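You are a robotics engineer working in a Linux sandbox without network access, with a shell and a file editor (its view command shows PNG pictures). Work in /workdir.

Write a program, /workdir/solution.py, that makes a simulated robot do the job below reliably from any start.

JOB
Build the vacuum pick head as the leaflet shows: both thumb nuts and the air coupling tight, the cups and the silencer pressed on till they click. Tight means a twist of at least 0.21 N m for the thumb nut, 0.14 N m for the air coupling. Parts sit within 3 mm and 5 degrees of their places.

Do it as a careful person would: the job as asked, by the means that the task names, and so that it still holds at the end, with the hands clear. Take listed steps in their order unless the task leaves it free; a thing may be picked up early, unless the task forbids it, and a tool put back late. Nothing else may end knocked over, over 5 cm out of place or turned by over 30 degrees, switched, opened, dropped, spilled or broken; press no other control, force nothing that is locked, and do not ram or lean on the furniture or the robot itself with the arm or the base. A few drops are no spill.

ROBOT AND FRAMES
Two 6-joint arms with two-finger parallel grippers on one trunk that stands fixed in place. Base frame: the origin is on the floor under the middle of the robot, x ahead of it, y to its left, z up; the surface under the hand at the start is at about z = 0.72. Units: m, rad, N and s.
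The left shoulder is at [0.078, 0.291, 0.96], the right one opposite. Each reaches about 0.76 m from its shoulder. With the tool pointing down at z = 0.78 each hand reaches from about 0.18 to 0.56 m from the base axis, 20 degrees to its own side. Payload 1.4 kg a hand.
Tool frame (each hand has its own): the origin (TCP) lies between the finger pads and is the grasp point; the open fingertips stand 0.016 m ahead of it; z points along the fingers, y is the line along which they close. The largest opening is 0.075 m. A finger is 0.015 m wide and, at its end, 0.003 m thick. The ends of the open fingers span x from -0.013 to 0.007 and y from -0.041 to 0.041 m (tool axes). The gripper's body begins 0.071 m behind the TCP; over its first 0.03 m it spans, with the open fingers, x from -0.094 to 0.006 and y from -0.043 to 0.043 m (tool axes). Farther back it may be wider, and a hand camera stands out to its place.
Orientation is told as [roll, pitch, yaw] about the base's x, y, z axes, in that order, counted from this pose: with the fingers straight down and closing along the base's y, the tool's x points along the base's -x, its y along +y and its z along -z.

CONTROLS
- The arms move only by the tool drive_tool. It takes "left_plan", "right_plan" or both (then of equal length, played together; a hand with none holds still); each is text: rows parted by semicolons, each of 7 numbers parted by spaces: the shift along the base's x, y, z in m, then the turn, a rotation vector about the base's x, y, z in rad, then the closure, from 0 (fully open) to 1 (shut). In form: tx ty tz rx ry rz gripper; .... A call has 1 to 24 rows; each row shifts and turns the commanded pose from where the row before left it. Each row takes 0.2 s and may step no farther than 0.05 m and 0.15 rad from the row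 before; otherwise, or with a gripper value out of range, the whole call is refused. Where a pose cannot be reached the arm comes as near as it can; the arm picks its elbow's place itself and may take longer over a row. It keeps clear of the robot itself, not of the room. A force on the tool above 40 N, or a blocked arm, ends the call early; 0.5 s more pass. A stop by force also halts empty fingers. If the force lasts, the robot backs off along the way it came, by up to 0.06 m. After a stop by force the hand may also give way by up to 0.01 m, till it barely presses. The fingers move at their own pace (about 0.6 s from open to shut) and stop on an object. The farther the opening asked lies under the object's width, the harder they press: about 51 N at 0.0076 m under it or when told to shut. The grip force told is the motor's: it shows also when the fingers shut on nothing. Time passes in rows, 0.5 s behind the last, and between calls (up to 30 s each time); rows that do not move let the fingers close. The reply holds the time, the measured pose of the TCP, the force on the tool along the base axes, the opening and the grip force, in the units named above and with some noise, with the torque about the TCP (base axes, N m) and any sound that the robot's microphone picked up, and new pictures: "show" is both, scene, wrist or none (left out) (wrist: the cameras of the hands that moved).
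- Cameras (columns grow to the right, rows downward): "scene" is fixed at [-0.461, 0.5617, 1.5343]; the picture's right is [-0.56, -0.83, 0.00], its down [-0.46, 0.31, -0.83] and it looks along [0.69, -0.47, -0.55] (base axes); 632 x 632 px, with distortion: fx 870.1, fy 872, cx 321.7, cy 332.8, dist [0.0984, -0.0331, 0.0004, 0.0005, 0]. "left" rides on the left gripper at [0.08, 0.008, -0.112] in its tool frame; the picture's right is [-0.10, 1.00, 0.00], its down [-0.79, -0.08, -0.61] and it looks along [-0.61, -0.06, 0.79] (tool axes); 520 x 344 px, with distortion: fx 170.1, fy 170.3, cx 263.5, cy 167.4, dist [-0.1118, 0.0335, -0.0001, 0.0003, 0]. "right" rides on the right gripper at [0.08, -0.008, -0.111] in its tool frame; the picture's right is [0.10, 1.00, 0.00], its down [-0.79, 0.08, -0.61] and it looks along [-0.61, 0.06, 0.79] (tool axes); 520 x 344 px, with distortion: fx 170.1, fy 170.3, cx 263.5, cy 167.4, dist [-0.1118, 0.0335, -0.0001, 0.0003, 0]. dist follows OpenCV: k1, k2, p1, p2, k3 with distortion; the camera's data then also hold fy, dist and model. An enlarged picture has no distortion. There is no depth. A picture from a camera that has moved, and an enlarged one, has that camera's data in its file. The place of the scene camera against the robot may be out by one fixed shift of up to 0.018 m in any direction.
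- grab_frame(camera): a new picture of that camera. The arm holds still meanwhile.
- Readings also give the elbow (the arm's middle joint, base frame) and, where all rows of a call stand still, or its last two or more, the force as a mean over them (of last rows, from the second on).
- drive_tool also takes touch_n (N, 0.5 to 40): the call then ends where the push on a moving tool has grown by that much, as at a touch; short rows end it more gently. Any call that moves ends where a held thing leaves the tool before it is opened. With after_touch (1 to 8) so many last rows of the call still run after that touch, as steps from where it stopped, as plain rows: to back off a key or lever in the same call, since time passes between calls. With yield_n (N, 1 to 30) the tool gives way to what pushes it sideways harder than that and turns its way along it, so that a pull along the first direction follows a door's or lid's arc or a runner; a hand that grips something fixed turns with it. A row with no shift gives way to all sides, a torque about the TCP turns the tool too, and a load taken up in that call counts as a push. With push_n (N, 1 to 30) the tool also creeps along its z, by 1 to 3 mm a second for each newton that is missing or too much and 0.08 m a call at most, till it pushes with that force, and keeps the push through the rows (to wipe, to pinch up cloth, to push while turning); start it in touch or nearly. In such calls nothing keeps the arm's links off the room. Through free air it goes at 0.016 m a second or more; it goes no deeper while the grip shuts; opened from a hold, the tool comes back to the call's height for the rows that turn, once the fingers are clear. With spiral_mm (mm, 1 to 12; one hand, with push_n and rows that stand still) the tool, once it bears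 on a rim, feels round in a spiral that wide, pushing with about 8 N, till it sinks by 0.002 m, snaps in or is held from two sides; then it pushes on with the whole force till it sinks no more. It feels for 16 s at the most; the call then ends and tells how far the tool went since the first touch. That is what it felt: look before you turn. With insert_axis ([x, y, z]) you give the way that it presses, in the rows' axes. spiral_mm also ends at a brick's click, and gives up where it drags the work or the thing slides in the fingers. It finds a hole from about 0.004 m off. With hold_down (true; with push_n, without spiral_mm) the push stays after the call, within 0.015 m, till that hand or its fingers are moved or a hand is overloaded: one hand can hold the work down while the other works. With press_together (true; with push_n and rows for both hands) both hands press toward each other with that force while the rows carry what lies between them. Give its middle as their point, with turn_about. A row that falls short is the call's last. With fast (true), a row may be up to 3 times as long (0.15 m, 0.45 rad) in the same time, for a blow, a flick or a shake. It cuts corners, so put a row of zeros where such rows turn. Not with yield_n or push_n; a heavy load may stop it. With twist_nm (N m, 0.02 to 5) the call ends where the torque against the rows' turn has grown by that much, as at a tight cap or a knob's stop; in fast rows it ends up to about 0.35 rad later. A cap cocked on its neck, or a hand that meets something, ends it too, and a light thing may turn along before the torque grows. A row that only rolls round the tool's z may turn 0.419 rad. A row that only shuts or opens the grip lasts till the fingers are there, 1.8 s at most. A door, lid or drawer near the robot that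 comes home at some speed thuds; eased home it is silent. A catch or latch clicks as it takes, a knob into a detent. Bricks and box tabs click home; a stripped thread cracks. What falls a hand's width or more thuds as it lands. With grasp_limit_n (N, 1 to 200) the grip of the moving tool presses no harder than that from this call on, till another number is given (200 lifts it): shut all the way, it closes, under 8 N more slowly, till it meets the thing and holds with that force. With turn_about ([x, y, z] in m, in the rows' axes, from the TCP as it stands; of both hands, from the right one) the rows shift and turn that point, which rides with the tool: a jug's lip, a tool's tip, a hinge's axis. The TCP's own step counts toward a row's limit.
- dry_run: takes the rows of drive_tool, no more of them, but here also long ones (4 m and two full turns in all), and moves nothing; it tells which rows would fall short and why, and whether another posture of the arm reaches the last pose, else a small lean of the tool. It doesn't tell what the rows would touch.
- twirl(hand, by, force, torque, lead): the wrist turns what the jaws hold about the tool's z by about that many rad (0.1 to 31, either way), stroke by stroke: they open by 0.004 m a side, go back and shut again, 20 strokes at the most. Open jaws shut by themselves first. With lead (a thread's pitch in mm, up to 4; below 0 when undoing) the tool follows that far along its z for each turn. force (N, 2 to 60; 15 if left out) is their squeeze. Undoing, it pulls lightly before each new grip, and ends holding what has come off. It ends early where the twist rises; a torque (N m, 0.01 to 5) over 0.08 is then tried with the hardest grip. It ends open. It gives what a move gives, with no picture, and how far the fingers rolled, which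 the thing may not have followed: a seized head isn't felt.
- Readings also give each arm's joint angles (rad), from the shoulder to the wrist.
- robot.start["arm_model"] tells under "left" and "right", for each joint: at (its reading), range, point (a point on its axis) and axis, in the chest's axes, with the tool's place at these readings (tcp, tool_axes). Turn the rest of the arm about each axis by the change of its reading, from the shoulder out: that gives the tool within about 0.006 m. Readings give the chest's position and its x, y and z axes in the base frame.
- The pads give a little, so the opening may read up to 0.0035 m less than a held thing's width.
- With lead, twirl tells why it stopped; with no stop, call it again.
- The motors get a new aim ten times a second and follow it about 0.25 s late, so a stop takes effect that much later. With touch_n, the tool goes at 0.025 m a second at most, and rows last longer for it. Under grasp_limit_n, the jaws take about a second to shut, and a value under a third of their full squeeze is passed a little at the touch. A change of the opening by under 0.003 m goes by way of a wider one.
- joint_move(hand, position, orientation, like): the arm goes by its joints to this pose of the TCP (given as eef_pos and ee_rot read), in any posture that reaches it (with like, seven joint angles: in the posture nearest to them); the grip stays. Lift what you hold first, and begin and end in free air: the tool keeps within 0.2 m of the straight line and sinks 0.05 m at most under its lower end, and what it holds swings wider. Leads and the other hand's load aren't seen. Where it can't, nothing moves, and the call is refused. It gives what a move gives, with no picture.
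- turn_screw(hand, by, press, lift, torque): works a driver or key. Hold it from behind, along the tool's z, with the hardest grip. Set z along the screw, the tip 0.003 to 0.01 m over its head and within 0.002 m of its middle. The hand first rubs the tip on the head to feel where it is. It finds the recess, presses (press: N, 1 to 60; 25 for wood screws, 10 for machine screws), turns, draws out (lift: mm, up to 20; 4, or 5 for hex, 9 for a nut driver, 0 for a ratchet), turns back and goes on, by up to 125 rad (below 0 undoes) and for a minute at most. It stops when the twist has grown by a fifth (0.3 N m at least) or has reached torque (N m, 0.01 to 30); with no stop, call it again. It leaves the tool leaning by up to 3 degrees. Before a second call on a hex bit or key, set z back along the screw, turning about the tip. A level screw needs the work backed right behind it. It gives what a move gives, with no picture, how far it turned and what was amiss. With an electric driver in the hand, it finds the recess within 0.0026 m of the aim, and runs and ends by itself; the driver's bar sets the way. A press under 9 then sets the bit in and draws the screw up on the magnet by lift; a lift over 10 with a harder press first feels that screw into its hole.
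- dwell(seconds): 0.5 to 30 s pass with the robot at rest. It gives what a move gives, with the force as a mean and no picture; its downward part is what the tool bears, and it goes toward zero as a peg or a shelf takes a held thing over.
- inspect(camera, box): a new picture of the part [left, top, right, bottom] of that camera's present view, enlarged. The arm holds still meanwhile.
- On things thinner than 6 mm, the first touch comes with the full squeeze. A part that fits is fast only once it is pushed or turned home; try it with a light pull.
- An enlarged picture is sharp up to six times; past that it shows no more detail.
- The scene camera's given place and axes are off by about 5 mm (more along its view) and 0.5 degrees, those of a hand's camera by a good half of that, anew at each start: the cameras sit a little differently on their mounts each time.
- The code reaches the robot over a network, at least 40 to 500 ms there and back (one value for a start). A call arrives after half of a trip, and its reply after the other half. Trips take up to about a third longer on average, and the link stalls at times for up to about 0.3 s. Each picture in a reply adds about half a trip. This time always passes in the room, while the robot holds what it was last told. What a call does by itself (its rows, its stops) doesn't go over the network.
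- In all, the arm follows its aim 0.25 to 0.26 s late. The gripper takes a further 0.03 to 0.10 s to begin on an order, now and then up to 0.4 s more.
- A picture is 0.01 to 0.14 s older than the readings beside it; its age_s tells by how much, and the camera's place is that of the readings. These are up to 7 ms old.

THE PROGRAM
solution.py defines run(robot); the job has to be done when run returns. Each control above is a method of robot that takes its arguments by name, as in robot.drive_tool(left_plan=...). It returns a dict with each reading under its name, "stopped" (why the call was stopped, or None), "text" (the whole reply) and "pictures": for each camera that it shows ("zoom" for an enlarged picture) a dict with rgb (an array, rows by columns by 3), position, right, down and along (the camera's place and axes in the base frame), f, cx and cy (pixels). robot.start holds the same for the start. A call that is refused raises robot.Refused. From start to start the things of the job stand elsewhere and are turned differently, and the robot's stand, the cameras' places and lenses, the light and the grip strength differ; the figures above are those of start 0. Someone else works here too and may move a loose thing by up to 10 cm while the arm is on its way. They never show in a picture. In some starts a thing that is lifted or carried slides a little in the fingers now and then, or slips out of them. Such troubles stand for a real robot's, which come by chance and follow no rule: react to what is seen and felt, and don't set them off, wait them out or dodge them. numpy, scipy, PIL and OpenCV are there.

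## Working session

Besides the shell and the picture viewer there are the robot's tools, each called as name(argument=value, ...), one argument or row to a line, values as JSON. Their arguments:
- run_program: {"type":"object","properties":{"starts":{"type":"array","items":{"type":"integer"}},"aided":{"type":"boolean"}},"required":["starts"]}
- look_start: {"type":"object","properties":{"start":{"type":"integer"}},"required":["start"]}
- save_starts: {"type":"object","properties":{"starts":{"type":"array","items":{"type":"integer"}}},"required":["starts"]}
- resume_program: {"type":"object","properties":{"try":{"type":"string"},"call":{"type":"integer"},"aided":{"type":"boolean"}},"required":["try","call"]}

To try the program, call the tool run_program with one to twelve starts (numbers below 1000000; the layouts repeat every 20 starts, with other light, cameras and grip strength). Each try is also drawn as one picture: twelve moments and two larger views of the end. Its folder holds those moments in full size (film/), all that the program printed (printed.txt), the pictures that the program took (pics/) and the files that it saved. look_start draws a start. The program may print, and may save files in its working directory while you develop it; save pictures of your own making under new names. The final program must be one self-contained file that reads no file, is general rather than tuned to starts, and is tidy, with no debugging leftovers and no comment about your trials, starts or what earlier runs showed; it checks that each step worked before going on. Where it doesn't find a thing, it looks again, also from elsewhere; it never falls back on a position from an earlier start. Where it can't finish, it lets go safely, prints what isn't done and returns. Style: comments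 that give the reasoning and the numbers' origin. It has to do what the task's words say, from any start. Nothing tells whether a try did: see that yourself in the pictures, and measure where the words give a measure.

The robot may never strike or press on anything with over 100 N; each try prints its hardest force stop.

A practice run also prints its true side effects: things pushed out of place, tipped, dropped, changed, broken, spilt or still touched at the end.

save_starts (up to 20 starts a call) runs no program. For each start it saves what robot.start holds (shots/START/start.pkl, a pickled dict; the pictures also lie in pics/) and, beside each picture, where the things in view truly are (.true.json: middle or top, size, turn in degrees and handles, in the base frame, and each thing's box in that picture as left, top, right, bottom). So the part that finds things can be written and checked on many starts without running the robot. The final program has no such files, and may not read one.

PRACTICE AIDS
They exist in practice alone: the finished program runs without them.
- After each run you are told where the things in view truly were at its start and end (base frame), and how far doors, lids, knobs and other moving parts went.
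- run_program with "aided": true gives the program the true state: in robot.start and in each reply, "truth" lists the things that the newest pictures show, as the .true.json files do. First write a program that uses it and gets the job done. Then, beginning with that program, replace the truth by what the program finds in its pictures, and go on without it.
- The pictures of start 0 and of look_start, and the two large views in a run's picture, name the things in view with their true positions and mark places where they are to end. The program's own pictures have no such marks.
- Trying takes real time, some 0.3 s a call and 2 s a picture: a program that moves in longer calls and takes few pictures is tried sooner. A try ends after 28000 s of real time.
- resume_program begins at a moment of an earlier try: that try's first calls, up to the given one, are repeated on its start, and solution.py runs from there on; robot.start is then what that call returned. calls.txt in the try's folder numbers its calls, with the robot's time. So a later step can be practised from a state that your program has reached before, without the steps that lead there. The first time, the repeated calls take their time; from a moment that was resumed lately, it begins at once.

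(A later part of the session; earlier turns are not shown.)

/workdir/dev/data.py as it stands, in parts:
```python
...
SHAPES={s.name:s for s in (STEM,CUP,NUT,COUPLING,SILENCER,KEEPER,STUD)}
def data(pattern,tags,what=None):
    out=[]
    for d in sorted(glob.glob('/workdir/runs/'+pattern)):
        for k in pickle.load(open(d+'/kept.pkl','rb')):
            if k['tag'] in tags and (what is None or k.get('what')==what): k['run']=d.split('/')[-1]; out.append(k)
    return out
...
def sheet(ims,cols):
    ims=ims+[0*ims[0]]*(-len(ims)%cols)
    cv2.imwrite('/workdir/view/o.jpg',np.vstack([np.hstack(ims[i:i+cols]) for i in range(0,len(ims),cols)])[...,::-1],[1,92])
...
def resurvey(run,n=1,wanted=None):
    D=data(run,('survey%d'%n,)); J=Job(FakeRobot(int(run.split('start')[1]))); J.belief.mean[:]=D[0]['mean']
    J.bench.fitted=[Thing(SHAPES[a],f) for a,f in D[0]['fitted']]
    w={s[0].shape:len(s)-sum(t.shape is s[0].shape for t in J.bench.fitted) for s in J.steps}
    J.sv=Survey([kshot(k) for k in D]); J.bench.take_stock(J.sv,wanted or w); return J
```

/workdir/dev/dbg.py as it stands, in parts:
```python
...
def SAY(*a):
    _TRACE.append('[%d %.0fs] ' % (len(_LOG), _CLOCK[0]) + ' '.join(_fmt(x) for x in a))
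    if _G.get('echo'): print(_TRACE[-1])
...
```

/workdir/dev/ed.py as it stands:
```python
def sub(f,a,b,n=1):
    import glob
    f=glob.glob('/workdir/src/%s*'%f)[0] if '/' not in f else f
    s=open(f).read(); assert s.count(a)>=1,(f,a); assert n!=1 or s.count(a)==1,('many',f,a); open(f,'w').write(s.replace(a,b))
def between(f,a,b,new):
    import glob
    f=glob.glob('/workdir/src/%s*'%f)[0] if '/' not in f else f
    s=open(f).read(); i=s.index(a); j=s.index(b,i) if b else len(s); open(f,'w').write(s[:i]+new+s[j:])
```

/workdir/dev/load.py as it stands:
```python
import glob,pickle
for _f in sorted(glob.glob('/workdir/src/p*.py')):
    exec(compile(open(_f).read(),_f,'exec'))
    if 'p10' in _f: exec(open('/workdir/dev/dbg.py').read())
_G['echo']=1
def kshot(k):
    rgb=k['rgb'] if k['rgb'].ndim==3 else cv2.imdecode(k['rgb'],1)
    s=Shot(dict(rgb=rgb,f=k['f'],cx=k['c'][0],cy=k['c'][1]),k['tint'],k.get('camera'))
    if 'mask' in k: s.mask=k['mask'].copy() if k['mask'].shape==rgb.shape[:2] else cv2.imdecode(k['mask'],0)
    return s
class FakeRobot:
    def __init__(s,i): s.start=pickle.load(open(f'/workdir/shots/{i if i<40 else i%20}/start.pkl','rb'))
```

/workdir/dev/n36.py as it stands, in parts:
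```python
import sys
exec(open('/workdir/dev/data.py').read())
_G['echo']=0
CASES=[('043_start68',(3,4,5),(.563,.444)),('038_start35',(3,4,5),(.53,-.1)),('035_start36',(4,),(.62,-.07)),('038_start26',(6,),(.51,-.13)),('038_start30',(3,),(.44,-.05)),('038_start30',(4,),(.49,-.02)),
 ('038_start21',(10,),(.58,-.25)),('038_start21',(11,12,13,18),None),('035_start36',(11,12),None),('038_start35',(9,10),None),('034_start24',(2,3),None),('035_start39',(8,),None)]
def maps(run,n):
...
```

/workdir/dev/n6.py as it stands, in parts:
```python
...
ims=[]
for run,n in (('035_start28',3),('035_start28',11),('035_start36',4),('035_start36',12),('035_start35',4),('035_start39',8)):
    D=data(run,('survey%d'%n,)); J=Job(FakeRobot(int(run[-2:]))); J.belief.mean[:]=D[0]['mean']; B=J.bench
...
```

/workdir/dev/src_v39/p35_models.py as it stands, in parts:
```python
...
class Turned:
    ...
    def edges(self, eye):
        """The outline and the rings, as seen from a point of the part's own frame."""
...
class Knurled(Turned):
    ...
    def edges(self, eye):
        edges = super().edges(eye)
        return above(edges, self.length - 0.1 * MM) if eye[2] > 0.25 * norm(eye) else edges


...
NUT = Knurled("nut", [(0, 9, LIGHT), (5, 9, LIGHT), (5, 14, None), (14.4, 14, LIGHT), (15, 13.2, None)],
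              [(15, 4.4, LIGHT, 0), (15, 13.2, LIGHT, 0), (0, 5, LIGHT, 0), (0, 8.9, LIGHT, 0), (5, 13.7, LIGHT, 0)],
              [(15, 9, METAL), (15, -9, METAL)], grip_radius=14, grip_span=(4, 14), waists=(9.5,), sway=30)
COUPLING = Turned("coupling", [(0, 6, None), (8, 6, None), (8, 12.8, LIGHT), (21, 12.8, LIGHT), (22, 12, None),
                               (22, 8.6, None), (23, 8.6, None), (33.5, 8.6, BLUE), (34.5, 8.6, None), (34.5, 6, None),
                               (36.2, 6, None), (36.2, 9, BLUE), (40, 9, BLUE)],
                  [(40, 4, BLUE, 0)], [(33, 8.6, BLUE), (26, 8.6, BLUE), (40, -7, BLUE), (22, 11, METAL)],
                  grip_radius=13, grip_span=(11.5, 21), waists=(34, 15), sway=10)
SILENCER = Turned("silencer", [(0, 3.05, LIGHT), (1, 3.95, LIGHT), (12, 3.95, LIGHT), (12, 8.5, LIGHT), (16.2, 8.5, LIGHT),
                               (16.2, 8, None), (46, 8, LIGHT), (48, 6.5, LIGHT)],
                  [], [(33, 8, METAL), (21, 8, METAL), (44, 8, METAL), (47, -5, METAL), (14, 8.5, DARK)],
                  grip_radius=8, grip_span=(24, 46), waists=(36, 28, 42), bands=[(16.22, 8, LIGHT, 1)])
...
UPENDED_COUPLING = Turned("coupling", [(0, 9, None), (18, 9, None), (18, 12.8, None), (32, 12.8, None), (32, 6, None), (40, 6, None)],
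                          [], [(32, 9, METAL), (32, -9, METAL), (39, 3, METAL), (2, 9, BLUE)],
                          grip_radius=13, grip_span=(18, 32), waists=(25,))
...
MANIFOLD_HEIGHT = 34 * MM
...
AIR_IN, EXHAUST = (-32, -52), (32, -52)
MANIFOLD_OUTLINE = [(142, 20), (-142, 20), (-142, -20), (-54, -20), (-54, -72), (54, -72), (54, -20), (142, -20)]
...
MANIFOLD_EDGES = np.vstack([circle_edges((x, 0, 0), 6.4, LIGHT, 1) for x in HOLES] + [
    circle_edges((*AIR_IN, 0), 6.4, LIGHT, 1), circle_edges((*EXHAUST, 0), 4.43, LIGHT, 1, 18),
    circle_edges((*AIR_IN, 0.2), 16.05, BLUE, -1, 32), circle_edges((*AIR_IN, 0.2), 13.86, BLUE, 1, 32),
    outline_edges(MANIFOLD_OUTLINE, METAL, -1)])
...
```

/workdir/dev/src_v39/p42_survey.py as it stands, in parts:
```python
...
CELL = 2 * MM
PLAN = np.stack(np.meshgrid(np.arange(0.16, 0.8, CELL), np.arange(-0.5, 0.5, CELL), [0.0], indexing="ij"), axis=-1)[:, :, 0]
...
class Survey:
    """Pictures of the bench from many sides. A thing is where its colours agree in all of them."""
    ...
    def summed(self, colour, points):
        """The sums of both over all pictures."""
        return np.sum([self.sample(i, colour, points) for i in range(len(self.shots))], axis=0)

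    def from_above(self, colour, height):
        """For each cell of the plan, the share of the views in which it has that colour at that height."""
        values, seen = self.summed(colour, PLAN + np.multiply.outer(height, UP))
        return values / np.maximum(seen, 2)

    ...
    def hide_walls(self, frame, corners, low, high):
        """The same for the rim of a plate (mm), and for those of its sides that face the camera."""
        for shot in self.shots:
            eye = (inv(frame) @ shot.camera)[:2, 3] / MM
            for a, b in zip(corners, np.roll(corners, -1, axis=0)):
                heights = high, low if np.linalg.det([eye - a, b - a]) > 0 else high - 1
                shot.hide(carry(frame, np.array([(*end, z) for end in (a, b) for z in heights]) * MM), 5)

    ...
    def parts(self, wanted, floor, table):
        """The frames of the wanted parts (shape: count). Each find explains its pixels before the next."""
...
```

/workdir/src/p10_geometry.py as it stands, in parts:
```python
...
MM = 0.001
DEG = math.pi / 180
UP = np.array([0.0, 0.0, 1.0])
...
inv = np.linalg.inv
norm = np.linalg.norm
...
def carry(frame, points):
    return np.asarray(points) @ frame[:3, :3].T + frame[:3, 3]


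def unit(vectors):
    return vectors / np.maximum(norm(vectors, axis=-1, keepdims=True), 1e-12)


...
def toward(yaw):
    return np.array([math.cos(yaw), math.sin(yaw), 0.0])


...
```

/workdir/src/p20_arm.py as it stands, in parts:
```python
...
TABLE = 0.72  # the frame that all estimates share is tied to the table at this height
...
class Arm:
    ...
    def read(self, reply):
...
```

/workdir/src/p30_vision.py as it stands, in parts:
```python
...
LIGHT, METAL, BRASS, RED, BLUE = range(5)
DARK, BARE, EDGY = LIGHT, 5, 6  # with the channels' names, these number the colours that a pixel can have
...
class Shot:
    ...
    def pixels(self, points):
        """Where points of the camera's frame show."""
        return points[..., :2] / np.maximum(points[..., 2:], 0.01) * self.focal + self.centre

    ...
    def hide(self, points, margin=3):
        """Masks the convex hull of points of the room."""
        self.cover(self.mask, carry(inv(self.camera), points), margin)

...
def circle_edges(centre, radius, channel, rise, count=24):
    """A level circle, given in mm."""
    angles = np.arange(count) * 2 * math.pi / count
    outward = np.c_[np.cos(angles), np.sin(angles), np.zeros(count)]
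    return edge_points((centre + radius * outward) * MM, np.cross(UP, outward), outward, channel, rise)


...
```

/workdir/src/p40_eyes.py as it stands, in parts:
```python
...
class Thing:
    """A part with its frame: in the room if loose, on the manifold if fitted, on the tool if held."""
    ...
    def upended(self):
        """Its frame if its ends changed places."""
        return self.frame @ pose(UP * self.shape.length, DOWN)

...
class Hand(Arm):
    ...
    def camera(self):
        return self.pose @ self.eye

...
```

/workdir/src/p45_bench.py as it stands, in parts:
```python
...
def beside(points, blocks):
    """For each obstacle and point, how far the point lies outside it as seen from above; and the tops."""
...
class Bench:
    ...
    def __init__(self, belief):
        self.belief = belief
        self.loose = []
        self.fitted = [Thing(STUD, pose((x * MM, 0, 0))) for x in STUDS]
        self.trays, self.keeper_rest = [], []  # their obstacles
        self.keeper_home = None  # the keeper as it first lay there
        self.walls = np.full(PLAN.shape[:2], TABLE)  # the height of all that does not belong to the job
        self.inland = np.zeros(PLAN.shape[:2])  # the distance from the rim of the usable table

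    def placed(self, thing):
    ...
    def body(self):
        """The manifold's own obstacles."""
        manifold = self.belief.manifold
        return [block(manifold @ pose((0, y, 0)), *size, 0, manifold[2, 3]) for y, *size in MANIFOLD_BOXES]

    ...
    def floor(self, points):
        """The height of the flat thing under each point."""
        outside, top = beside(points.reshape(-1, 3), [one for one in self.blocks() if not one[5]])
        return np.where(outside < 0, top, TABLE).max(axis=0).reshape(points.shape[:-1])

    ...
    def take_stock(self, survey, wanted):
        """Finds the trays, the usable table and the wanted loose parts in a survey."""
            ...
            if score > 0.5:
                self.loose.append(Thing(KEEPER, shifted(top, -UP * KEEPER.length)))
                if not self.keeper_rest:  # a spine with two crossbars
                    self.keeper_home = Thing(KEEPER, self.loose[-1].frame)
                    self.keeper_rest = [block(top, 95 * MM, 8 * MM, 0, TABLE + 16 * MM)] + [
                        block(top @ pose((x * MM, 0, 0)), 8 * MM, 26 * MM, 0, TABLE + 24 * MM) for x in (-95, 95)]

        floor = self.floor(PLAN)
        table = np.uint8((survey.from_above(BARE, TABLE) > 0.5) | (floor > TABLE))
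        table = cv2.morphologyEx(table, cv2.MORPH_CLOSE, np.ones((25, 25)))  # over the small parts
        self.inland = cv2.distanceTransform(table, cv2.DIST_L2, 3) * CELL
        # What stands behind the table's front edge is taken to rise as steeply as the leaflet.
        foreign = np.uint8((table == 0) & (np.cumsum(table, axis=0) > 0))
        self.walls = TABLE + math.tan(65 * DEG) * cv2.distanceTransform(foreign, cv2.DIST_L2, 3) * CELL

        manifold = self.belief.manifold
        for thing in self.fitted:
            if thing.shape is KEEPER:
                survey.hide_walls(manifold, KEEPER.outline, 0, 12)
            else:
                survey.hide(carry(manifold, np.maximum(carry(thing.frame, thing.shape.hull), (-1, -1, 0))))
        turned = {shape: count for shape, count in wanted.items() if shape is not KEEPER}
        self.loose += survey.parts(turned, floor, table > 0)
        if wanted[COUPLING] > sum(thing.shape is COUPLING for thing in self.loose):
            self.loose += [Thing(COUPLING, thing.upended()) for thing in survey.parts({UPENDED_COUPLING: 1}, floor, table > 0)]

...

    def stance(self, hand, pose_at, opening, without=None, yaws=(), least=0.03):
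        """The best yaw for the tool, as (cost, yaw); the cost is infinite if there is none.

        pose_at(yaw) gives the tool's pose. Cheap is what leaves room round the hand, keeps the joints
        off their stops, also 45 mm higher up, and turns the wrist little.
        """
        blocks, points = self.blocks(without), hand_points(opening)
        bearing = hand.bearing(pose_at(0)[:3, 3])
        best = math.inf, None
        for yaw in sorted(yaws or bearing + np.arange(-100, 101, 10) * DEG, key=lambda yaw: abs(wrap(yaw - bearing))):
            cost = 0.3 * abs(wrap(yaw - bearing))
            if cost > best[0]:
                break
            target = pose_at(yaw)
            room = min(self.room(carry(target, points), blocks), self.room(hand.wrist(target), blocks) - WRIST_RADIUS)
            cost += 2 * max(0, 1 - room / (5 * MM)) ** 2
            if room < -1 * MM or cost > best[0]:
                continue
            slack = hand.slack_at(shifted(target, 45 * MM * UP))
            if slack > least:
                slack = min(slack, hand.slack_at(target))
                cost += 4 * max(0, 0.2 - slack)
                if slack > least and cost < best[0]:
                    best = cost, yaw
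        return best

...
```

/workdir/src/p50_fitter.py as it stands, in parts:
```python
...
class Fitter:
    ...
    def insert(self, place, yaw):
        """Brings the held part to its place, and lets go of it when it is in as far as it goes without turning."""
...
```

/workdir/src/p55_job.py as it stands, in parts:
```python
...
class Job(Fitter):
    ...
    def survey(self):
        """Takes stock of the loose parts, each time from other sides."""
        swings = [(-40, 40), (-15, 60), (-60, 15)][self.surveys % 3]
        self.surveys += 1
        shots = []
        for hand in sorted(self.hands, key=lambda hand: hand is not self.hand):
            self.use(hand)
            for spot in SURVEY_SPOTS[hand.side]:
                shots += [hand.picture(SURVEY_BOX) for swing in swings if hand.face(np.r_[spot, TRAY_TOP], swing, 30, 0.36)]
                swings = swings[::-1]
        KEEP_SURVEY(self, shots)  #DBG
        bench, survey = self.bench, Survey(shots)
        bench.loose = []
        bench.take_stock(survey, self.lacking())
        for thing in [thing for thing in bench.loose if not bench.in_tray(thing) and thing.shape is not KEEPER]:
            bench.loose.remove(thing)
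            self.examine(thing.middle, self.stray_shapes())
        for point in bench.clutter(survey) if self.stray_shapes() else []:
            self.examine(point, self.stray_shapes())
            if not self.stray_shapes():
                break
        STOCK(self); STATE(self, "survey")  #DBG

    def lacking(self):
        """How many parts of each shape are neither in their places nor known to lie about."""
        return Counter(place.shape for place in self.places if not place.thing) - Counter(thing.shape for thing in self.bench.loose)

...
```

View /workdir/view/o.jpg

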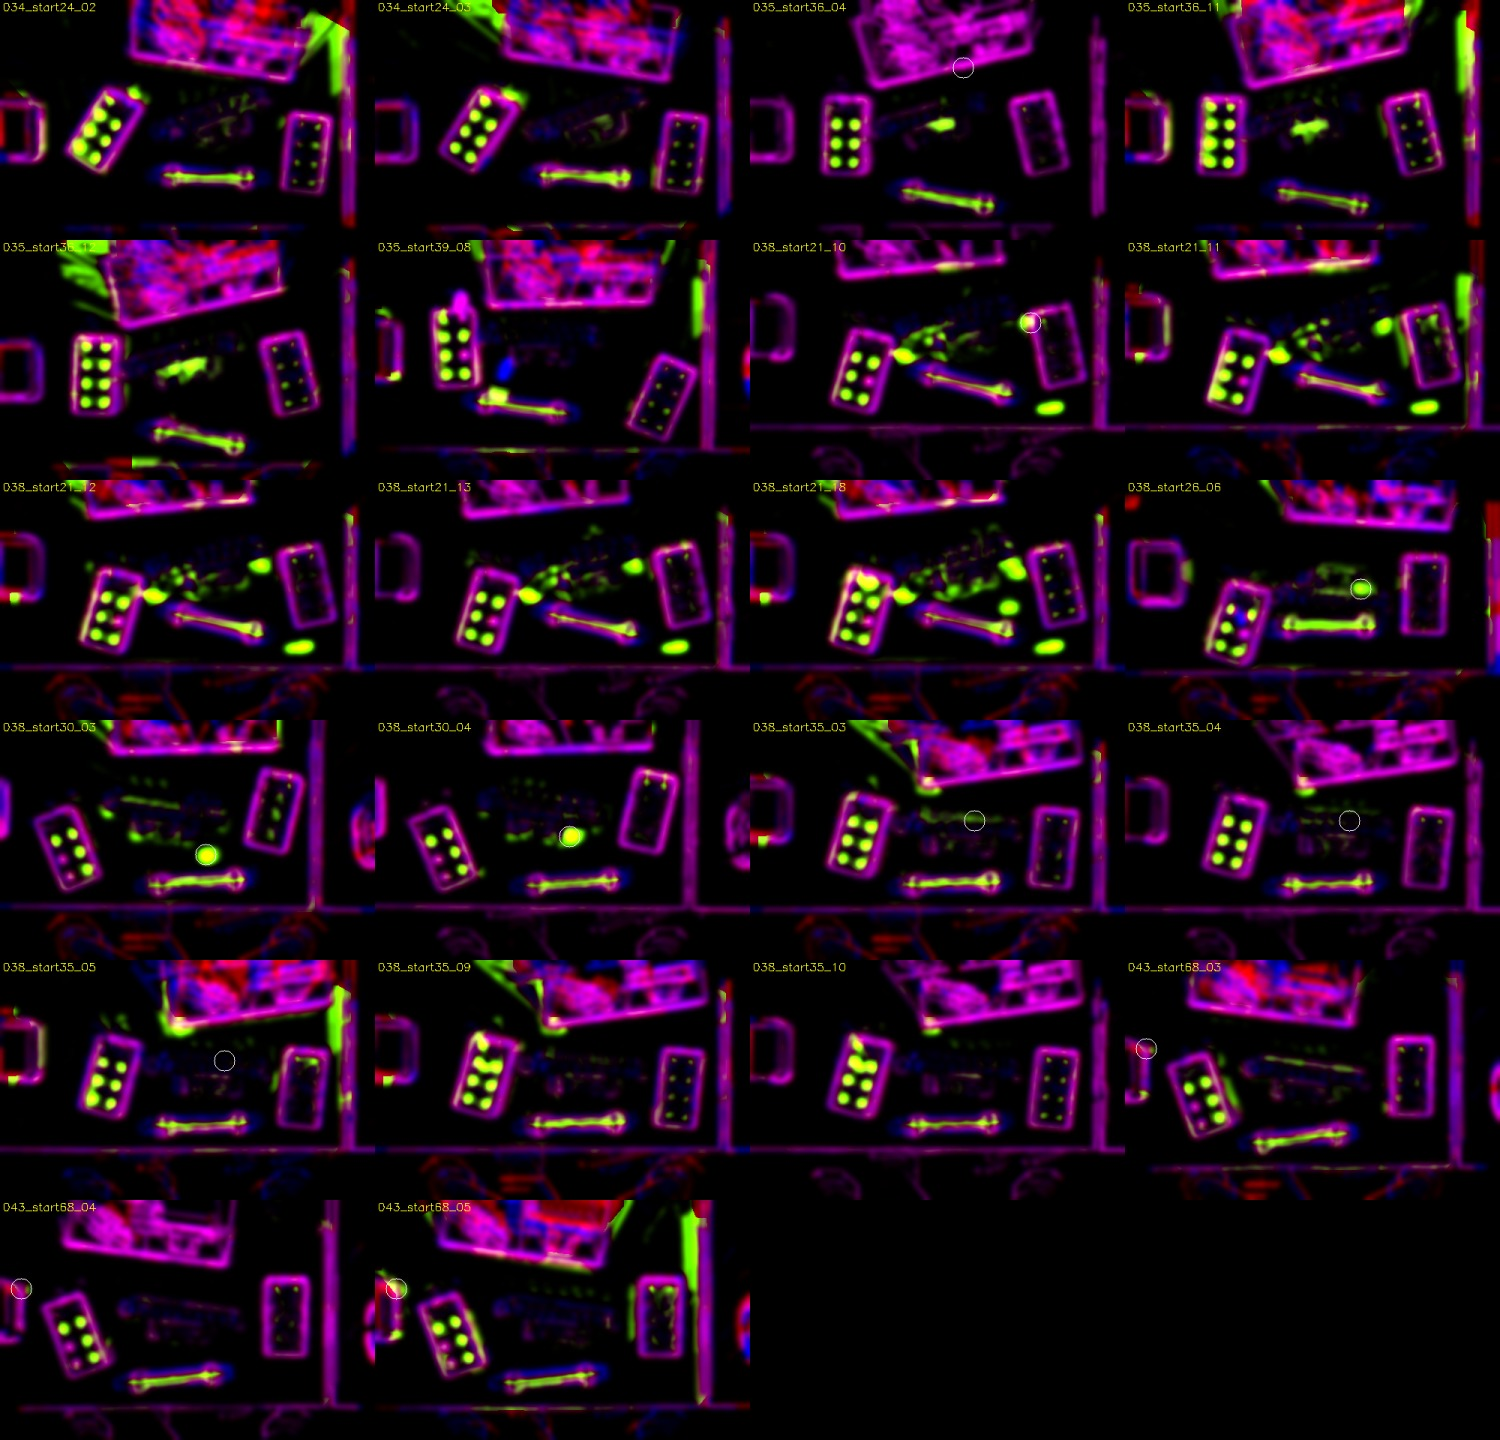

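```bash
cd /workdir && python3 - <<'E'
import sys; sys.path.insert(0,'dev')
from ed import *
sub('p45','''        self.walls = np.full(PLAN.shape[:2], TABLE)  # the height of all that does not belong to the job
        self.inland = np.zeros(PLAN.shape[:2])  # the distance from the rim of the usable table
''','''        # Maps of the plan
        self.table = np.zeros(PLAN.shape[:2], np.uint8)  # where any survey has shown usable table
        self.inland = np.zeros(PLAN.shape[:2])  # the distance from its rim
        self.walls = np.full(PLAN.shape[:2], TABLE)  # the height of all that does not belong to the job
        self.edges = []  # for each survey, how many edges it shows that no known part explains
        self.searches = np.zeros(PLAN.shape[:2])  # how often a lost part has been sought there
''')
between('p45','''        table = np.uint8((survey.from_above''','''        manifold = self.belief.manifold
        for thing in self.fitted:''','''        bare = np.uint8((survey.from_above(BARE, TABLE) > 0.5) | (floor > TABLE))
        self.table |= cv2.morphologyEx(bare, cv2.MORPH_CLOSE, np.ones((25, 25)))  # over the small parts
        self.inland = cv2.distanceTransform(self.table, cv2.DIST_L2, 3) * CELL
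        # What stands behind the table's front edge is taken to rise as steeply as the leaflet.
        foreign = np.uint8((self.table == 0) & (np.cumsum(self.table, axis=0) > 0))
        self.walls = TABLE + math.tan(65 * DEG) * cv2.distanceTransform(foreign, cv2.DIST_L2, 3) * CELL

''')
between('p45','''        self.loose += survey.parts(turned''','''    def stance(''','''        self.loose += survey.parts(turned, floor, self.table > 0)
        if wanted[COUPLING] > sum(thing.shape is COUPLING for thing in self.loose):
            self.loose += [Thing(COUPLING, thing.upended()) for thing in survey.parts({UPENDED_COUPLING: 1}, floor, self.table > 0)]

        survey.hide_walls(manifold, np.array(MANIFOLD_OUTLINE), -MANIFOLD_HEIGHT / MM, 0)
        for point in np.vstack([MANIFOLD_EDGES, circle_edges((*EXHAUST, 0), 15, LIGHT, 0, 32)])[:, :3]:
            survey.hide(carry(manifold, point + 2 * MM * np.vstack([np.eye(3), -np.eye(3)])))
        edgy, seen = (cv2.GaussianBlur(image, (0, 0), 3.5)
                      for image in survey.summed(EDGY, PLAN + np.multiply.outer(floor + 10 * MM, UP)))
        self.edges.append(edgy / (seen + 1))

    def clutter(self):
        """Yields spots that show more edges than in the first survey, the plainest first.

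        Colours do not find metal on metal, nor a part that is half hidden or mirrors the table.
        """
        new = np.maximum(self.edges[-1] - cv2.dilate(self.edges[0], np.ones((5, 5))), 0)
        # What goes on for 3 cm to both sides is a streak, not a part.
        steps = [(toward(yaw * DEG)[:2] * 30 * MM / CELL).round().astype(int) for yaw in range(0, 180, 15)]
        new -= np.max([np.minimum(np.roll(new, step, (0, 1)), np.roll(new, -step, (0, 1))) for step in steps], axis=0)
        # The trays and the keeper's rest show more of themselves as they are emptied.
        clear = beside(PLAN.reshape(-1, 3), self.trays + self.keeper_rest)[0].min(axis=0).reshape(new.shape) > 6 * MM
        scores = new * clear * cv2.dilate(self.table, np.ones((11, 11))) / (1 + self.searches) ** 2
        for _ in range(6):
            cell = np.unravel_index(scores.argmax(), scores.shape)
            SAY("clutter", scores[cell], PLAN[cell])  #DBG
            near = norm(PLAN - PLAN[cell], axis=2) < 25 * MM
            scores[near] = 0
            self.searches[near] += 1
            yield PLAN[cell] + UP * (self.floor(PLAN[cell]) + 10 * MM)

''')
sub('p55','bench.clutter(survey) if','bench.clutter() if')
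sub('p55','''        bench, survey = self.bench, Survey(shots)
        bench.loose = []
        bench.take_stock(survey, self.lacking())''','''        bench = self.bench
        bench.loose = []
        bench.take_stock(Survey(shots), self.lacking())''')
E
cat > dev/n38.py <<'E'
import sys
exec(open('/workdir/dev/data.py').read())
_G['echo']=0
CASES=[('043_start68',(3,4,5),NUT),('038_start35',(3,4,5,9),NUT),('035_start36',(4,),NUT),('038_start26',(6,),NUT),('038_start30',(3,),NUT),('038_start30',(4,),NUT),
 ('035_start36',(11,12),SILENCER),('034_start24',(2,3),COUPLING),('035_start39',(8,),COUPLING),('035_start28',(3,4,11),NUT)]
rows=[]
for run,ns,shape in CASES:
    J=resurvey(run,1); B=J.bench
    for n in ns:
        D=data(run,('survey%d'%n,)); J.belief.mean[:]=D[0]['mean']; B.fitted=[Thing(SHAPES[a],f) for a,f in D[0]['fitted']]
        w=Counter({s[0].shape:len(s)-sum(t.shape is s[0].shape for t in B.fitted) for s in J.steps}); w[shape]-=1
        B.loose=[]; B.take_stock(Survey([kshot(k) for k in D]),w); shots=[kshot(k) for k in D]; row=[]
        for p in B.clutter():
            sc=float(_TRACE[-1].split()[3]); best=None
            for s in shots:
                q=s.pixels(carry(inv(s.camera),p)); m=min(*q,*(s.mask.shape[::-1]-q))
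                if m>5 and not s.mask[int(q[1]),int(q[0])]:
                    v=unit(s.camera[:3,3]-p)[2]+min(m,30)/100
                    if best is None or v>best[0]: best=v,s,q
            im=np.zeros((100,100,3),np.uint8)
            if best: _,s,q=best; im=cv2.warpAffine(s.rgb,np.array([[1,0,50-q[0]],[0,1,50-q[1]]]),(100,100))
            cv2.putText(im,'%.2f'%sc+(' %s %d'%(run[-2:],n) if not row else ''),(2,11),0,.4,(255,255,0),1); row.append(im)
        rows+=row
sheet(rows,12)
E
time python3 dev/n38.py
```

```text
real	1m46.481s
user	1m44.433s
sys	0m5.006s
```

View /workdir/view/o.jpg

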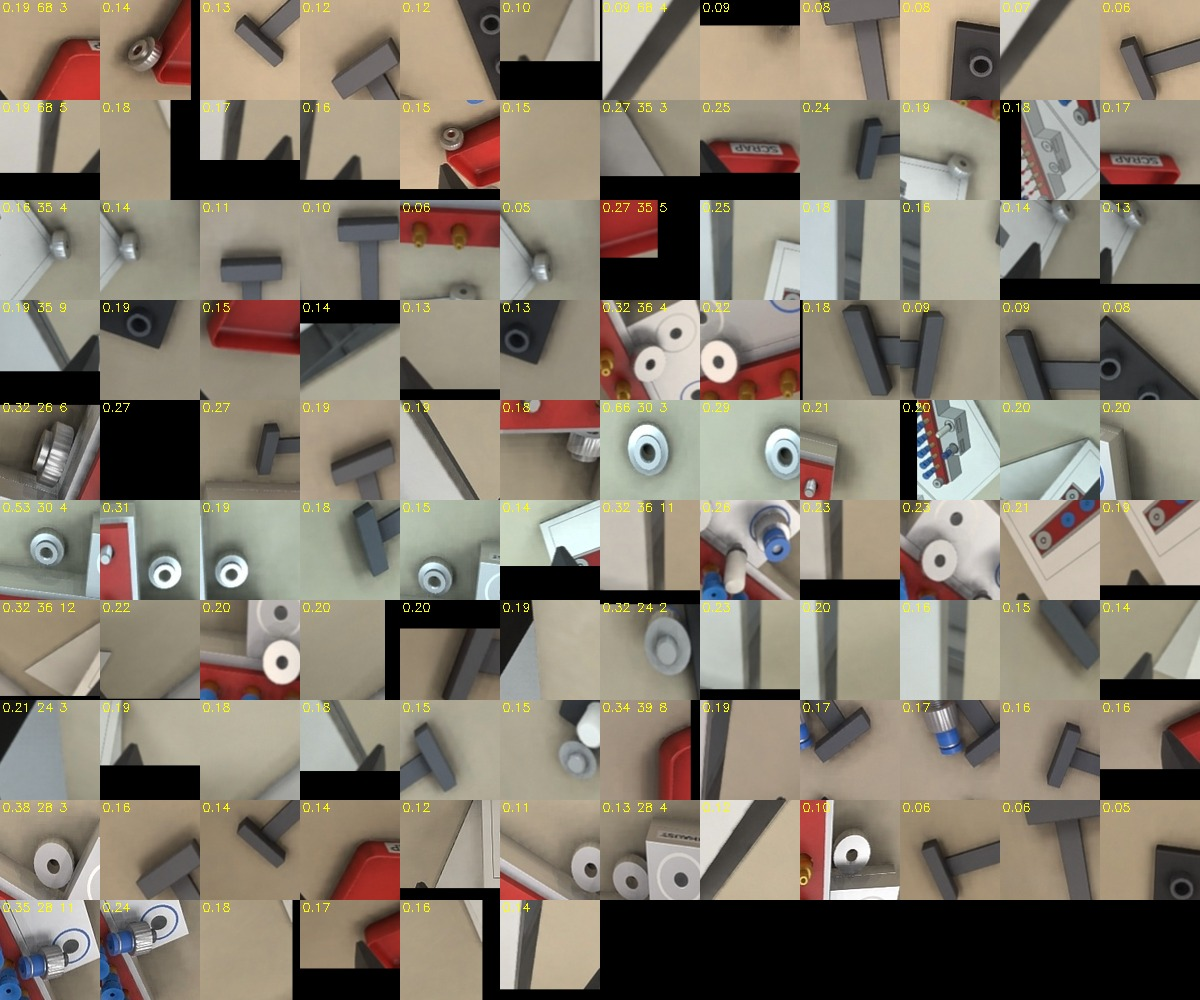

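```bash
cd /workdir; ls; ls src dev | head -150; wc -l src/*
```

```text
build.py
dev
mont.py
pics
runs
shots
solution.py
src
start0
view
dev:
a1.py
a3.py
a4.py
a5.py
a6.py
a7.py
a8.py
a9.py
b1.py
b10.py
b11.py
b2.py
b3.py
b4.py
b5.py
b6.py
b7.py
b8.py
b9.py
base.py
c1.py
calls.py
common.py
data.py
dbg.py
e1.py
e10.py
e11.py
e12.py
e13.py
e14.py
e15.py
e16.py
e17.py
e18.py
e19.py
e2.py
e20.py
e21.py
e22.py
e23.py
e24.py
e25.py
e26.py
e3.py
e4.py
e5.py
e6.py
e7.py
e8.py
e9.py
ed.py
far.py
far2.py
fit0.py
jsteps.py
lay.py
load.py
mk_resume.py
n1.py
n10.py
n11.py
n12.py
n13.py
n14.py
n15.py
n16.py
n17.py
n18.py
n19.py
n2.py
n20.py
n21.py
n22.py
n23.py
n24.py
n25.py
n26.py
n27.py
n28.py
n29.py
n3.py
n30.py
n31.py
n32.py
n33.py
n34.py
n35.py
n36.py
n37.py
n38.py
n4.py
n5.py
n6.py
n7.py
n8.py
n9.py
planall.py
plot.py
prof.py
resume.blob
src_v0
src_v34
src_v36
src_v37
src_v38
src_v38b
src_v39
steps.py
sv.py
svt.py
tau.py
tight.py
tr.py
truth.py
vis0.py
vis1.py

src:
p10_geometry.py
p20_arm.py
p30_vision.py
p35_models.py
p40_eyes.py
p42_survey.py
p45_bench.py
p50_fitter.py
p55_job.py
p60_run.py
   132 src/p10_geometry.py
   322 src/p20_arm.py
   215 src/p30_vision.py
   187 src/p35_models.py
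   188 src/p40_eyes.py
   146 src/p42_survey.py
   283 src/p45_bench.py
   519 src/p50_fitter.py
   328 src/p55_job.py
    12 src/p60_run.py
  2332 total
```

```bash
cd /workdir; cat src/p45*
```

```text
# ---------------------------------------------------------------- what stands where

PAD = np.array([-1, 0, 7]) * MM  # the spot between the fingers, near their tips, that takes a part's axis
TIPS = np.array([(-5.3, 0, 15.3), (6, 0, 15.5)]) * MM
# Margins of the opening over a part's width: where there is room, while swinging round it, and among others.
LOOSE_MARGIN, SWING_MARGIN, CLOSE_MARGIN = 14 * MM, 10 * MM, 8 * MM
MANIFOLD_BOXES = np.array([(0, 142, 20), (-46, 54, 26)]) * MM  # the bar and the block: middle's y, half sizes


def block(frame, length, width, rounding, top):
    """An obstacle that rises from the table: a rectangle with rounded rim, by its half sizes."""
    return frame[0, 3], frame[1, 3], heading(frame[:3, 0]), length, width, rounding, top


# The robot's own platform, measured in the scene camera's pictures, with the margin that the arms keep.
PLATFORM = block(pose(), 0.16, 0.43, 0.015, 0.88)


def blocks_of(shape, frame):
    if shape is KEEPER:
        return [block(frame, *KEEPER.half_size, 0, frame[2, 3] + KEEPER.length)]
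    if frame[2, 2] > 0.9:
        return [block(frame, 0, 0, radius, frame[2, 3] + height) for height, radius in zip(shape.heights, shape.radii)
                if radius > shape.radii[shape.heights > height].max(initial=0)]
    middle, length = carry(frame, UP * shape.length / 2), (shape.length - shape.radius) / 2 * norm(frame[:2, 2])
    return [block(flat_pose(*middle, heading(frame[:3, 2])), length, 0, shape.radius, carry(frame, shape.hull)[:, 2].max())]


def beside(points, blocks):
    """For each obstacle and point, how far the point lies outside it as seen from above; and the tops."""
    x, y, yaw, length, width, rounding, top = np.array(blocks).T[..., None]
    dx, dy = points[:, 0] - x, points[:, 1] - y
    along = np.abs(dx * np.cos(yaw) + dy * np.sin(yaw)) - length
    across = np.abs(dy * np.cos(yaw) - dx * np.sin(yaw)) - width
    outside = np.hypot(np.maximum(along, 0), np.maximum(across, 0)) + np.minimum(np.maximum(along, across), 0)
    return outside - rounding, top


def clearance(points, blocks):
    """The least distance of the points from the obstacles and the table."""
    outside, top = beside(points, blocks)
    return min(np.maximum(outside, points[:, 2] - top).min(), points[:, 2].min() - TABLE)


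def in_sight(points, eye, blocks):
    """Which points the eye sees past the obstacles, whose places are known to about 2 mm."""
    if not blocks:
        return np.ones(len(points), bool)
    lines = points + np.arange(2, 100, 5)[:, None, None] * MM * unit(eye - points)
    outside, top = beside(lines.reshape(-1, 3), blocks)
    return (np.maximum(outside, lines[..., 2].ravel() - top).min(axis=0).reshape(lines.shape[:2]) > -1.5 * MM).all(axis=0)


def on_plan(image, points):
    """The values of a map of the plan under these points."""
    cells = ((points - PLAN[0, 0])[..., :2] / CELL).round().astype(int)
    return image[tuple(np.moveaxis(np.clip(cells, 0, np.array(image.shape) - 1), -1, 0))]


def resting(shape, spot, axes):
    """The frame with these axes at which a part has its middle over a spot and touches the spot's height."""
    hull = shape.hull @ axes.T
    return pose(spot - (*hull.mean(axis=0)[:2], hull[:, 2].min()), axes)


def upward(tool):
    """The steepest way up on which the fingers keep their distance from what lies between them."""
    return unit(UP - tool[:3, 1] * tool[2, 1])


class Grip(NamedTuple):
    """A way to take a part. The margin is that of the opening.

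    The waist counts only for a part that does not stand, and the roll is about a lying part's axis.
    """

    lean: float
    margin: float = LOOSE_MARGIN
    waist: float = 0.0
    roll: float = 0.0

    def opening(self, shape):
        return 2 * shape.grip_radius + self.margin

    def pose(self, thing, yaw, floor=TABLE):
        """The tool's pose, with the fingertips as low as the part or its floor allow."""
        axes = turn(toward(yaw) * self.roll) @ tool_axes(yaw, self.lean)
        dip = -((TIPS - PAD) @ axes[2]).min() + abs(axes[2, 1]) * (self.opening(thing.shape) / 2 + 3 * MM)
        if thing.shape is KEEPER:
            # The farther the arm has to lean, the nearer to its own end it takes the plate.
            spot = thing.frame[:3, 3] + UP * (1 * MM + dip) - toward(yaw) * 2 * MM * self.lean / DEG
        elif thing.stands:
            # The middle of a short span is kept midway between the edges of the leaning pads.
            low, high = thing.shape.grip_span
            spot = carry(thing.frame, UP * (low + dip))
            spot -= toward(yaw) * math.tan(self.lean) * max(0, dip - (high - low) / 2)
        else:
            # The pads must reach 2 mm past its axis.
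            spot, most = carry(thing.frame, UP * self.waist), -((TIPS - PAD) @ tool_axes(0, self.lean)[2]).min() - 2 * MM
            spot += upward(pose(axes=axes)) * np.clip((floor + 1.5 * MM + dip - spot[2]) / math.cos(self.roll), 0, most)
        return pose(spot - axes @ PAD, axes)


class Bench:
    """The things of the job, as far as they have been seen."""

    def __init__(self, belief):
        self.belief = belief
        self.loose = []
        self.fitted = [Thing(STUD, pose((x * MM, 0, 0))) for x in STUDS]
        self.trays, self.keeper_rest = [], []  # their obstacles
        self.keeper_home = None  # the keeper as it first lay there
        # Maps of the plan
        self.table = np.zeros(PLAN.shape[:2], np.uint8)  # where any survey has shown usable table
        self.inland = np.zeros(PLAN.shape[:2])  # the distance from its rim
        self.walls = np.full(PLAN.shape[:2], TABLE)  # the height of all that does not belong to the job
        self.edges = []  # for each survey, how many edges it shows that no known part explains
        self.searches = np.zeros(PLAN.shape[:2])  # how often a lost part has been sought there

    def placed(self, thing):
        """A fitted part as it stands in the room."""
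        return Thing(thing.shape, self.belief.manifold @ thing.frame)

    def surroundings(self, without=None):
        """The obstacles apart from the manifold and what is fitted to it."""
        return [PLATFORM] + self.trays + self.keeper_rest + [
            one for thing in self.loose if thing is not without for one in blocks_of(thing.shape, thing.frame)]

    def body(self):
        """The manifold's own obstacles."""
        manifold = self.belief.manifold
        return [block(manifold @ pose((0, y, 0)), *size, 0, manifold[2, 3]) for y, *size in MANIFOLD_BOXES]

    def blocks(self, without=None):
        return self.surroundings(without) + self.body() + [
            one for thing in self.fitted if thing is not without for one in blocks_of(thing.shape, self.placed(thing).frame)]

    def blocks_near(self, point, without=None):
        """The obstacles that may hide a part there."""
        blocks = self.blocks(without)
        return [one for one, outside in zip(blocks, beside(point[None], blocks)[0]) if outside < 0.1]

    def floor(self, points):
        """The height of the flat thing under each point."""
        outside, top = beside(points.reshape(-1, 3), [one for one in self.blocks() if not one[5]])
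        return np.where(outside < 0, top, TABLE).max(axis=0).reshape(points.shape[:-1])

    def in_tray(self, thing):
        """Whether a part stands on a tray."""
        return thing.stands and beside(thing.waist[None], self.trays)[0].min() < 0

    def room(self, points, blocks):
        """The clearance of the points, also from what does not belong to the job."""
        return min(clearance(points, blocks), (points[:, 2] - on_plan(self.walls, points)).min())

    def take_stock(self, survey, wanted):
        """Finds the trays, the usable table and the wanted loose parts in a survey."""
        self.trays = []
        for _, tray in survey.plates(DARK, TRAY_TOP, TRAY_SIZE, 2):
            # The left tray has sockets, the right one short pegs, at a pitch of 50 mm.
            radius, height = (10 * MM, 12 * MM) if tray[1, 3] > 0 else (3 * MM, 5 * MM)
            self.trays += [block(tray, *TRAY_SIZE, 0, TRAY_TOP)] + [
                block(tray @ pose((x * MM, y * MM, 0)), 0, 0, radius, TRAY_TOP + height)
                for x in (-75, -25, 25, 75) for y in (-25, 25)]
        if wanted[KEEPER]:
            finds = [survey.plates(RED, TABLE + top * MM, KEEPER.half_size, 1)[0] for top in (8, 24)]
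            score, top = max(finds, key=lambda find: find[0])
            SAY("keeper", [round(float(f[0]), 2) for f in finds])  #DBG
            if score > 0.5:
                self.loose.append(Thing(KEEPER, shifted(top, -UP * KEEPER.length)))
                if not self.keeper_rest:  # a spine with two crossbars
                    self.keeper_home = Thing(KEEPER, self.loose[-1].frame)
                    self.keeper_rest = [block(top, 95 * MM, 8 * MM, 0, TABLE + 16 * MM)] + [
                        block(top @ pose((x * MM, 0, 0)), 8 * MM, 26 * MM, 0, TABLE + 24 * MM) for x in (-95, 95)]

        floor = self.floor(PLAN)
        bare = np.uint8((survey.from_above(BARE, TABLE) > 0.5) | (floor > TABLE))
        self.table |= cv2.morphologyEx(bare, cv2.MORPH_CLOSE, np.ones((25, 25)))  # over the small parts
        self.inland = cv2.distanceTransform(self.table, cv2.DIST_L2, 3) * CELL
        # What stands behind the table's front edge is taken to rise as steeply as the leaflet.
        foreign = np.uint8((self.table == 0) & (np.cumsum(self.table, axis=0) > 0))
        self.walls = TABLE + math.tan(65 * DEG) * cv2.distanceTransform(foreign, cv2.DIST_L2, 3) * CELL

        manifold = self.belief.manifold
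        for thing in self.fitted:
            if thing.shape is KEEPER:
                survey.hide_walls(manifold, KEEPER.outline, 0, 12)
            else:
                survey.hide(carry(manifold, np.maximum(carry(thing.frame, thing.shape.hull), (-1, -1, 0))))
        turned = {shape: count for shape, count in wanted.items() if shape is not KEEPER}
        self.loose += survey.parts(turned, floor, self.table > 0)
        if wanted[COUPLING] > sum(thing.shape is COUPLING for thing in self.loose):
            self.loose += [Thing(COUPLING, thing.upended()) for thing in survey.parts({UPENDED_COUPLING: 1}, floor, self.table > 0)]

        survey.hide_walls(manifold, np.array(MANIFOLD_OUTLINE), -MANIFOLD_HEIGHT / MM, 0)
        for point in np.vstack([MANIFOLD_EDGES, circle_edges((*EXHAUST, 0), 15, LIGHT, 0, 32)])[:, :3]:
            survey.hide(carry(manifold, point + 2 * MM * np.vstack([np.eye(3), -np.eye(3)])))
        edgy, seen = (cv2.GaussianBlur(image, (0, 0), 3.5)
                      for image in survey.summed(EDGY, PLAN + np.multiply.outer(floor + 10 * MM, UP)))
        self.edges.append(edgy / (seen + 1))

    def clutter(self):
        """Yields spots that show more edges than in the first survey, the plainest first.

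        Colours do not find metal on metal, nor a part that is half hidden or mirrors the table.
        """
        new = np.maximum(self.edges[-1] - cv2.dilate(self.edges[0], np.ones((5, 5))), 0)
        # What goes on for 3 cm to both sides is a streak, not a part.
        steps = [(toward(yaw * DEG)[:2] * 30 * MM / CELL).round().astype(int) for yaw in range(0, 180, 15)]
        new -= np.max([np.minimum(np.roll(new, step, (0, 1)), np.roll(new, -step, (0, 1))) for step in steps], axis=0)
        # The trays and the keeper's rest show more of themselves as they are emptied.
        clear = beside(PLAN.reshape(-1, 3), self.trays + self.keeper_rest)[0].min(axis=0).reshape(new.shape) > 6 * MM
        scores = new * clear * cv2.dilate(self.table, np.ones((11, 11))) / (1 + self.searches) ** 2
        for _ in range(6):
            cell = np.unravel_index(scores.argmax(), scores.shape)
            SAY("clutter", scores[cell], PLAN[cell])  #DBG
            near = norm(PLAN - PLAN[cell], axis=2) < 25 * MM
            scores[near] = 0
            self.searches[near] += 1
            yield PLAN[cell] + UP * (self.floor(PLAN[cell]) + 10 * MM)

    def stance(self, hand, pose_at, opening, without=None, yaws=(), least=0.03):
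        """The best yaw for the tool, as (cost, yaw); the cost is infinite if there is none.

        pose_at(yaw) gives the tool's pose. Cheap is what leaves room round the hand, keeps the joints
        off their stops, also 45 mm higher up, and turns the wrist little.
        """
        blocks, points = self.blocks(without), hand_points(opening)
        bearing = hand.bearing(pose_at(0)[:3, 3])
        best = math.inf, None
        for yaw in sorted(yaws or bearing + np.arange(-100, 101, 10) * DEG, key=lambda yaw: abs(wrap(yaw - bearing))):
            cost = 0.3 * abs(wrap(yaw - bearing))
            if cost > best[0]:
                break
            target = pose_at(yaw)
            room = min(self.room(carry(target, points), blocks), self.room(hand.wrist(target), blocks) - WRIST_RADIUS)
            cost += 2 * max(0, 1 - room / (5 * MM)) ** 2
            if room < -1 * MM or cost > best[0]:
                continue
            slack = hand.slack_at(shifted(target, 45 * MM * UP))
            if slack > least:
                slack = min(slack, hand.slack_at(target))
                cost += 4 * max(0, 0.2 - slack)
                if slack > least and cost < best[0]:
                    best = cost, yaw
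        return best

    def gripping(self, hand, thing, grip, yaws=(), without=None):
        """The stance in which a hand takes that grip on a thing."""
        floor = self.floor(thing.waist)
        return self.stance(hand, lambda yaw: grip.pose(thing, yaw, floor), grip.opening(thing.shape),
                           without or thing, yaws or thing.yaws())

    def free_spots(self, room):
        """Places on the bare table, well within its rim, with that much room round them."""
        spots = PLAN[::10, ::10].reshape(-1, 3) + UP * TABLE
        return spots[(on_plan(self.inland, spots) > room + 0.02) & (beside(spots, self.blocks())[0].min(axis=0) > room)]

    def assembly_edges(self, shot, frame, without=None):
        """The edges of the manifold and the fitted parts that show if it lies at this frame."""
        eye, mask = inv(frame)[:3, 3], shot.mask
        covers = []
        for thing in self.fitted:
            covers.append(np.zeros_like(mask))
            points = carry(thing.frame, thing.shape.hull)
            points[:, 2] = np.maximum(points[:, 2], 0)
            shot.cover(covers[-1], carry(frame, points))
        standing = sum(cover for cover, thing in zip(covers, self.fitted) if thing.shape is not KEEPER)
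        rows = [unmasked(shot, frame, MANIFOLD_EDGES, mask + sum(covers))]
        for cover, thing in zip(covers, self.fitted):
            if thing is without or thing.shape is STUD:
                continue
            edges = moved_edges(thing.frame, thing.shape.edges(carry(inv(thing.frame), eye)))
            if thing.shape is KEEPER:
                rows.append(unmasked(shot, frame, edges, mask + standing)[::2])
            else:
                rows.append(unmasked(shot, frame, above(edges, self.deck(thing)), mask + standing - cover))
        return np.vstack(rows)

    def deck(self, thing):
        """The height on the manifold below which a fitted part is hidden."""
        covered = thing.frame[1, 3] > -20 * MM and any(other.shape is KEEPER for other in self.fitted)
        return 13 * MM if covered and thing.shape is not KEEPER else 1 * MM
```

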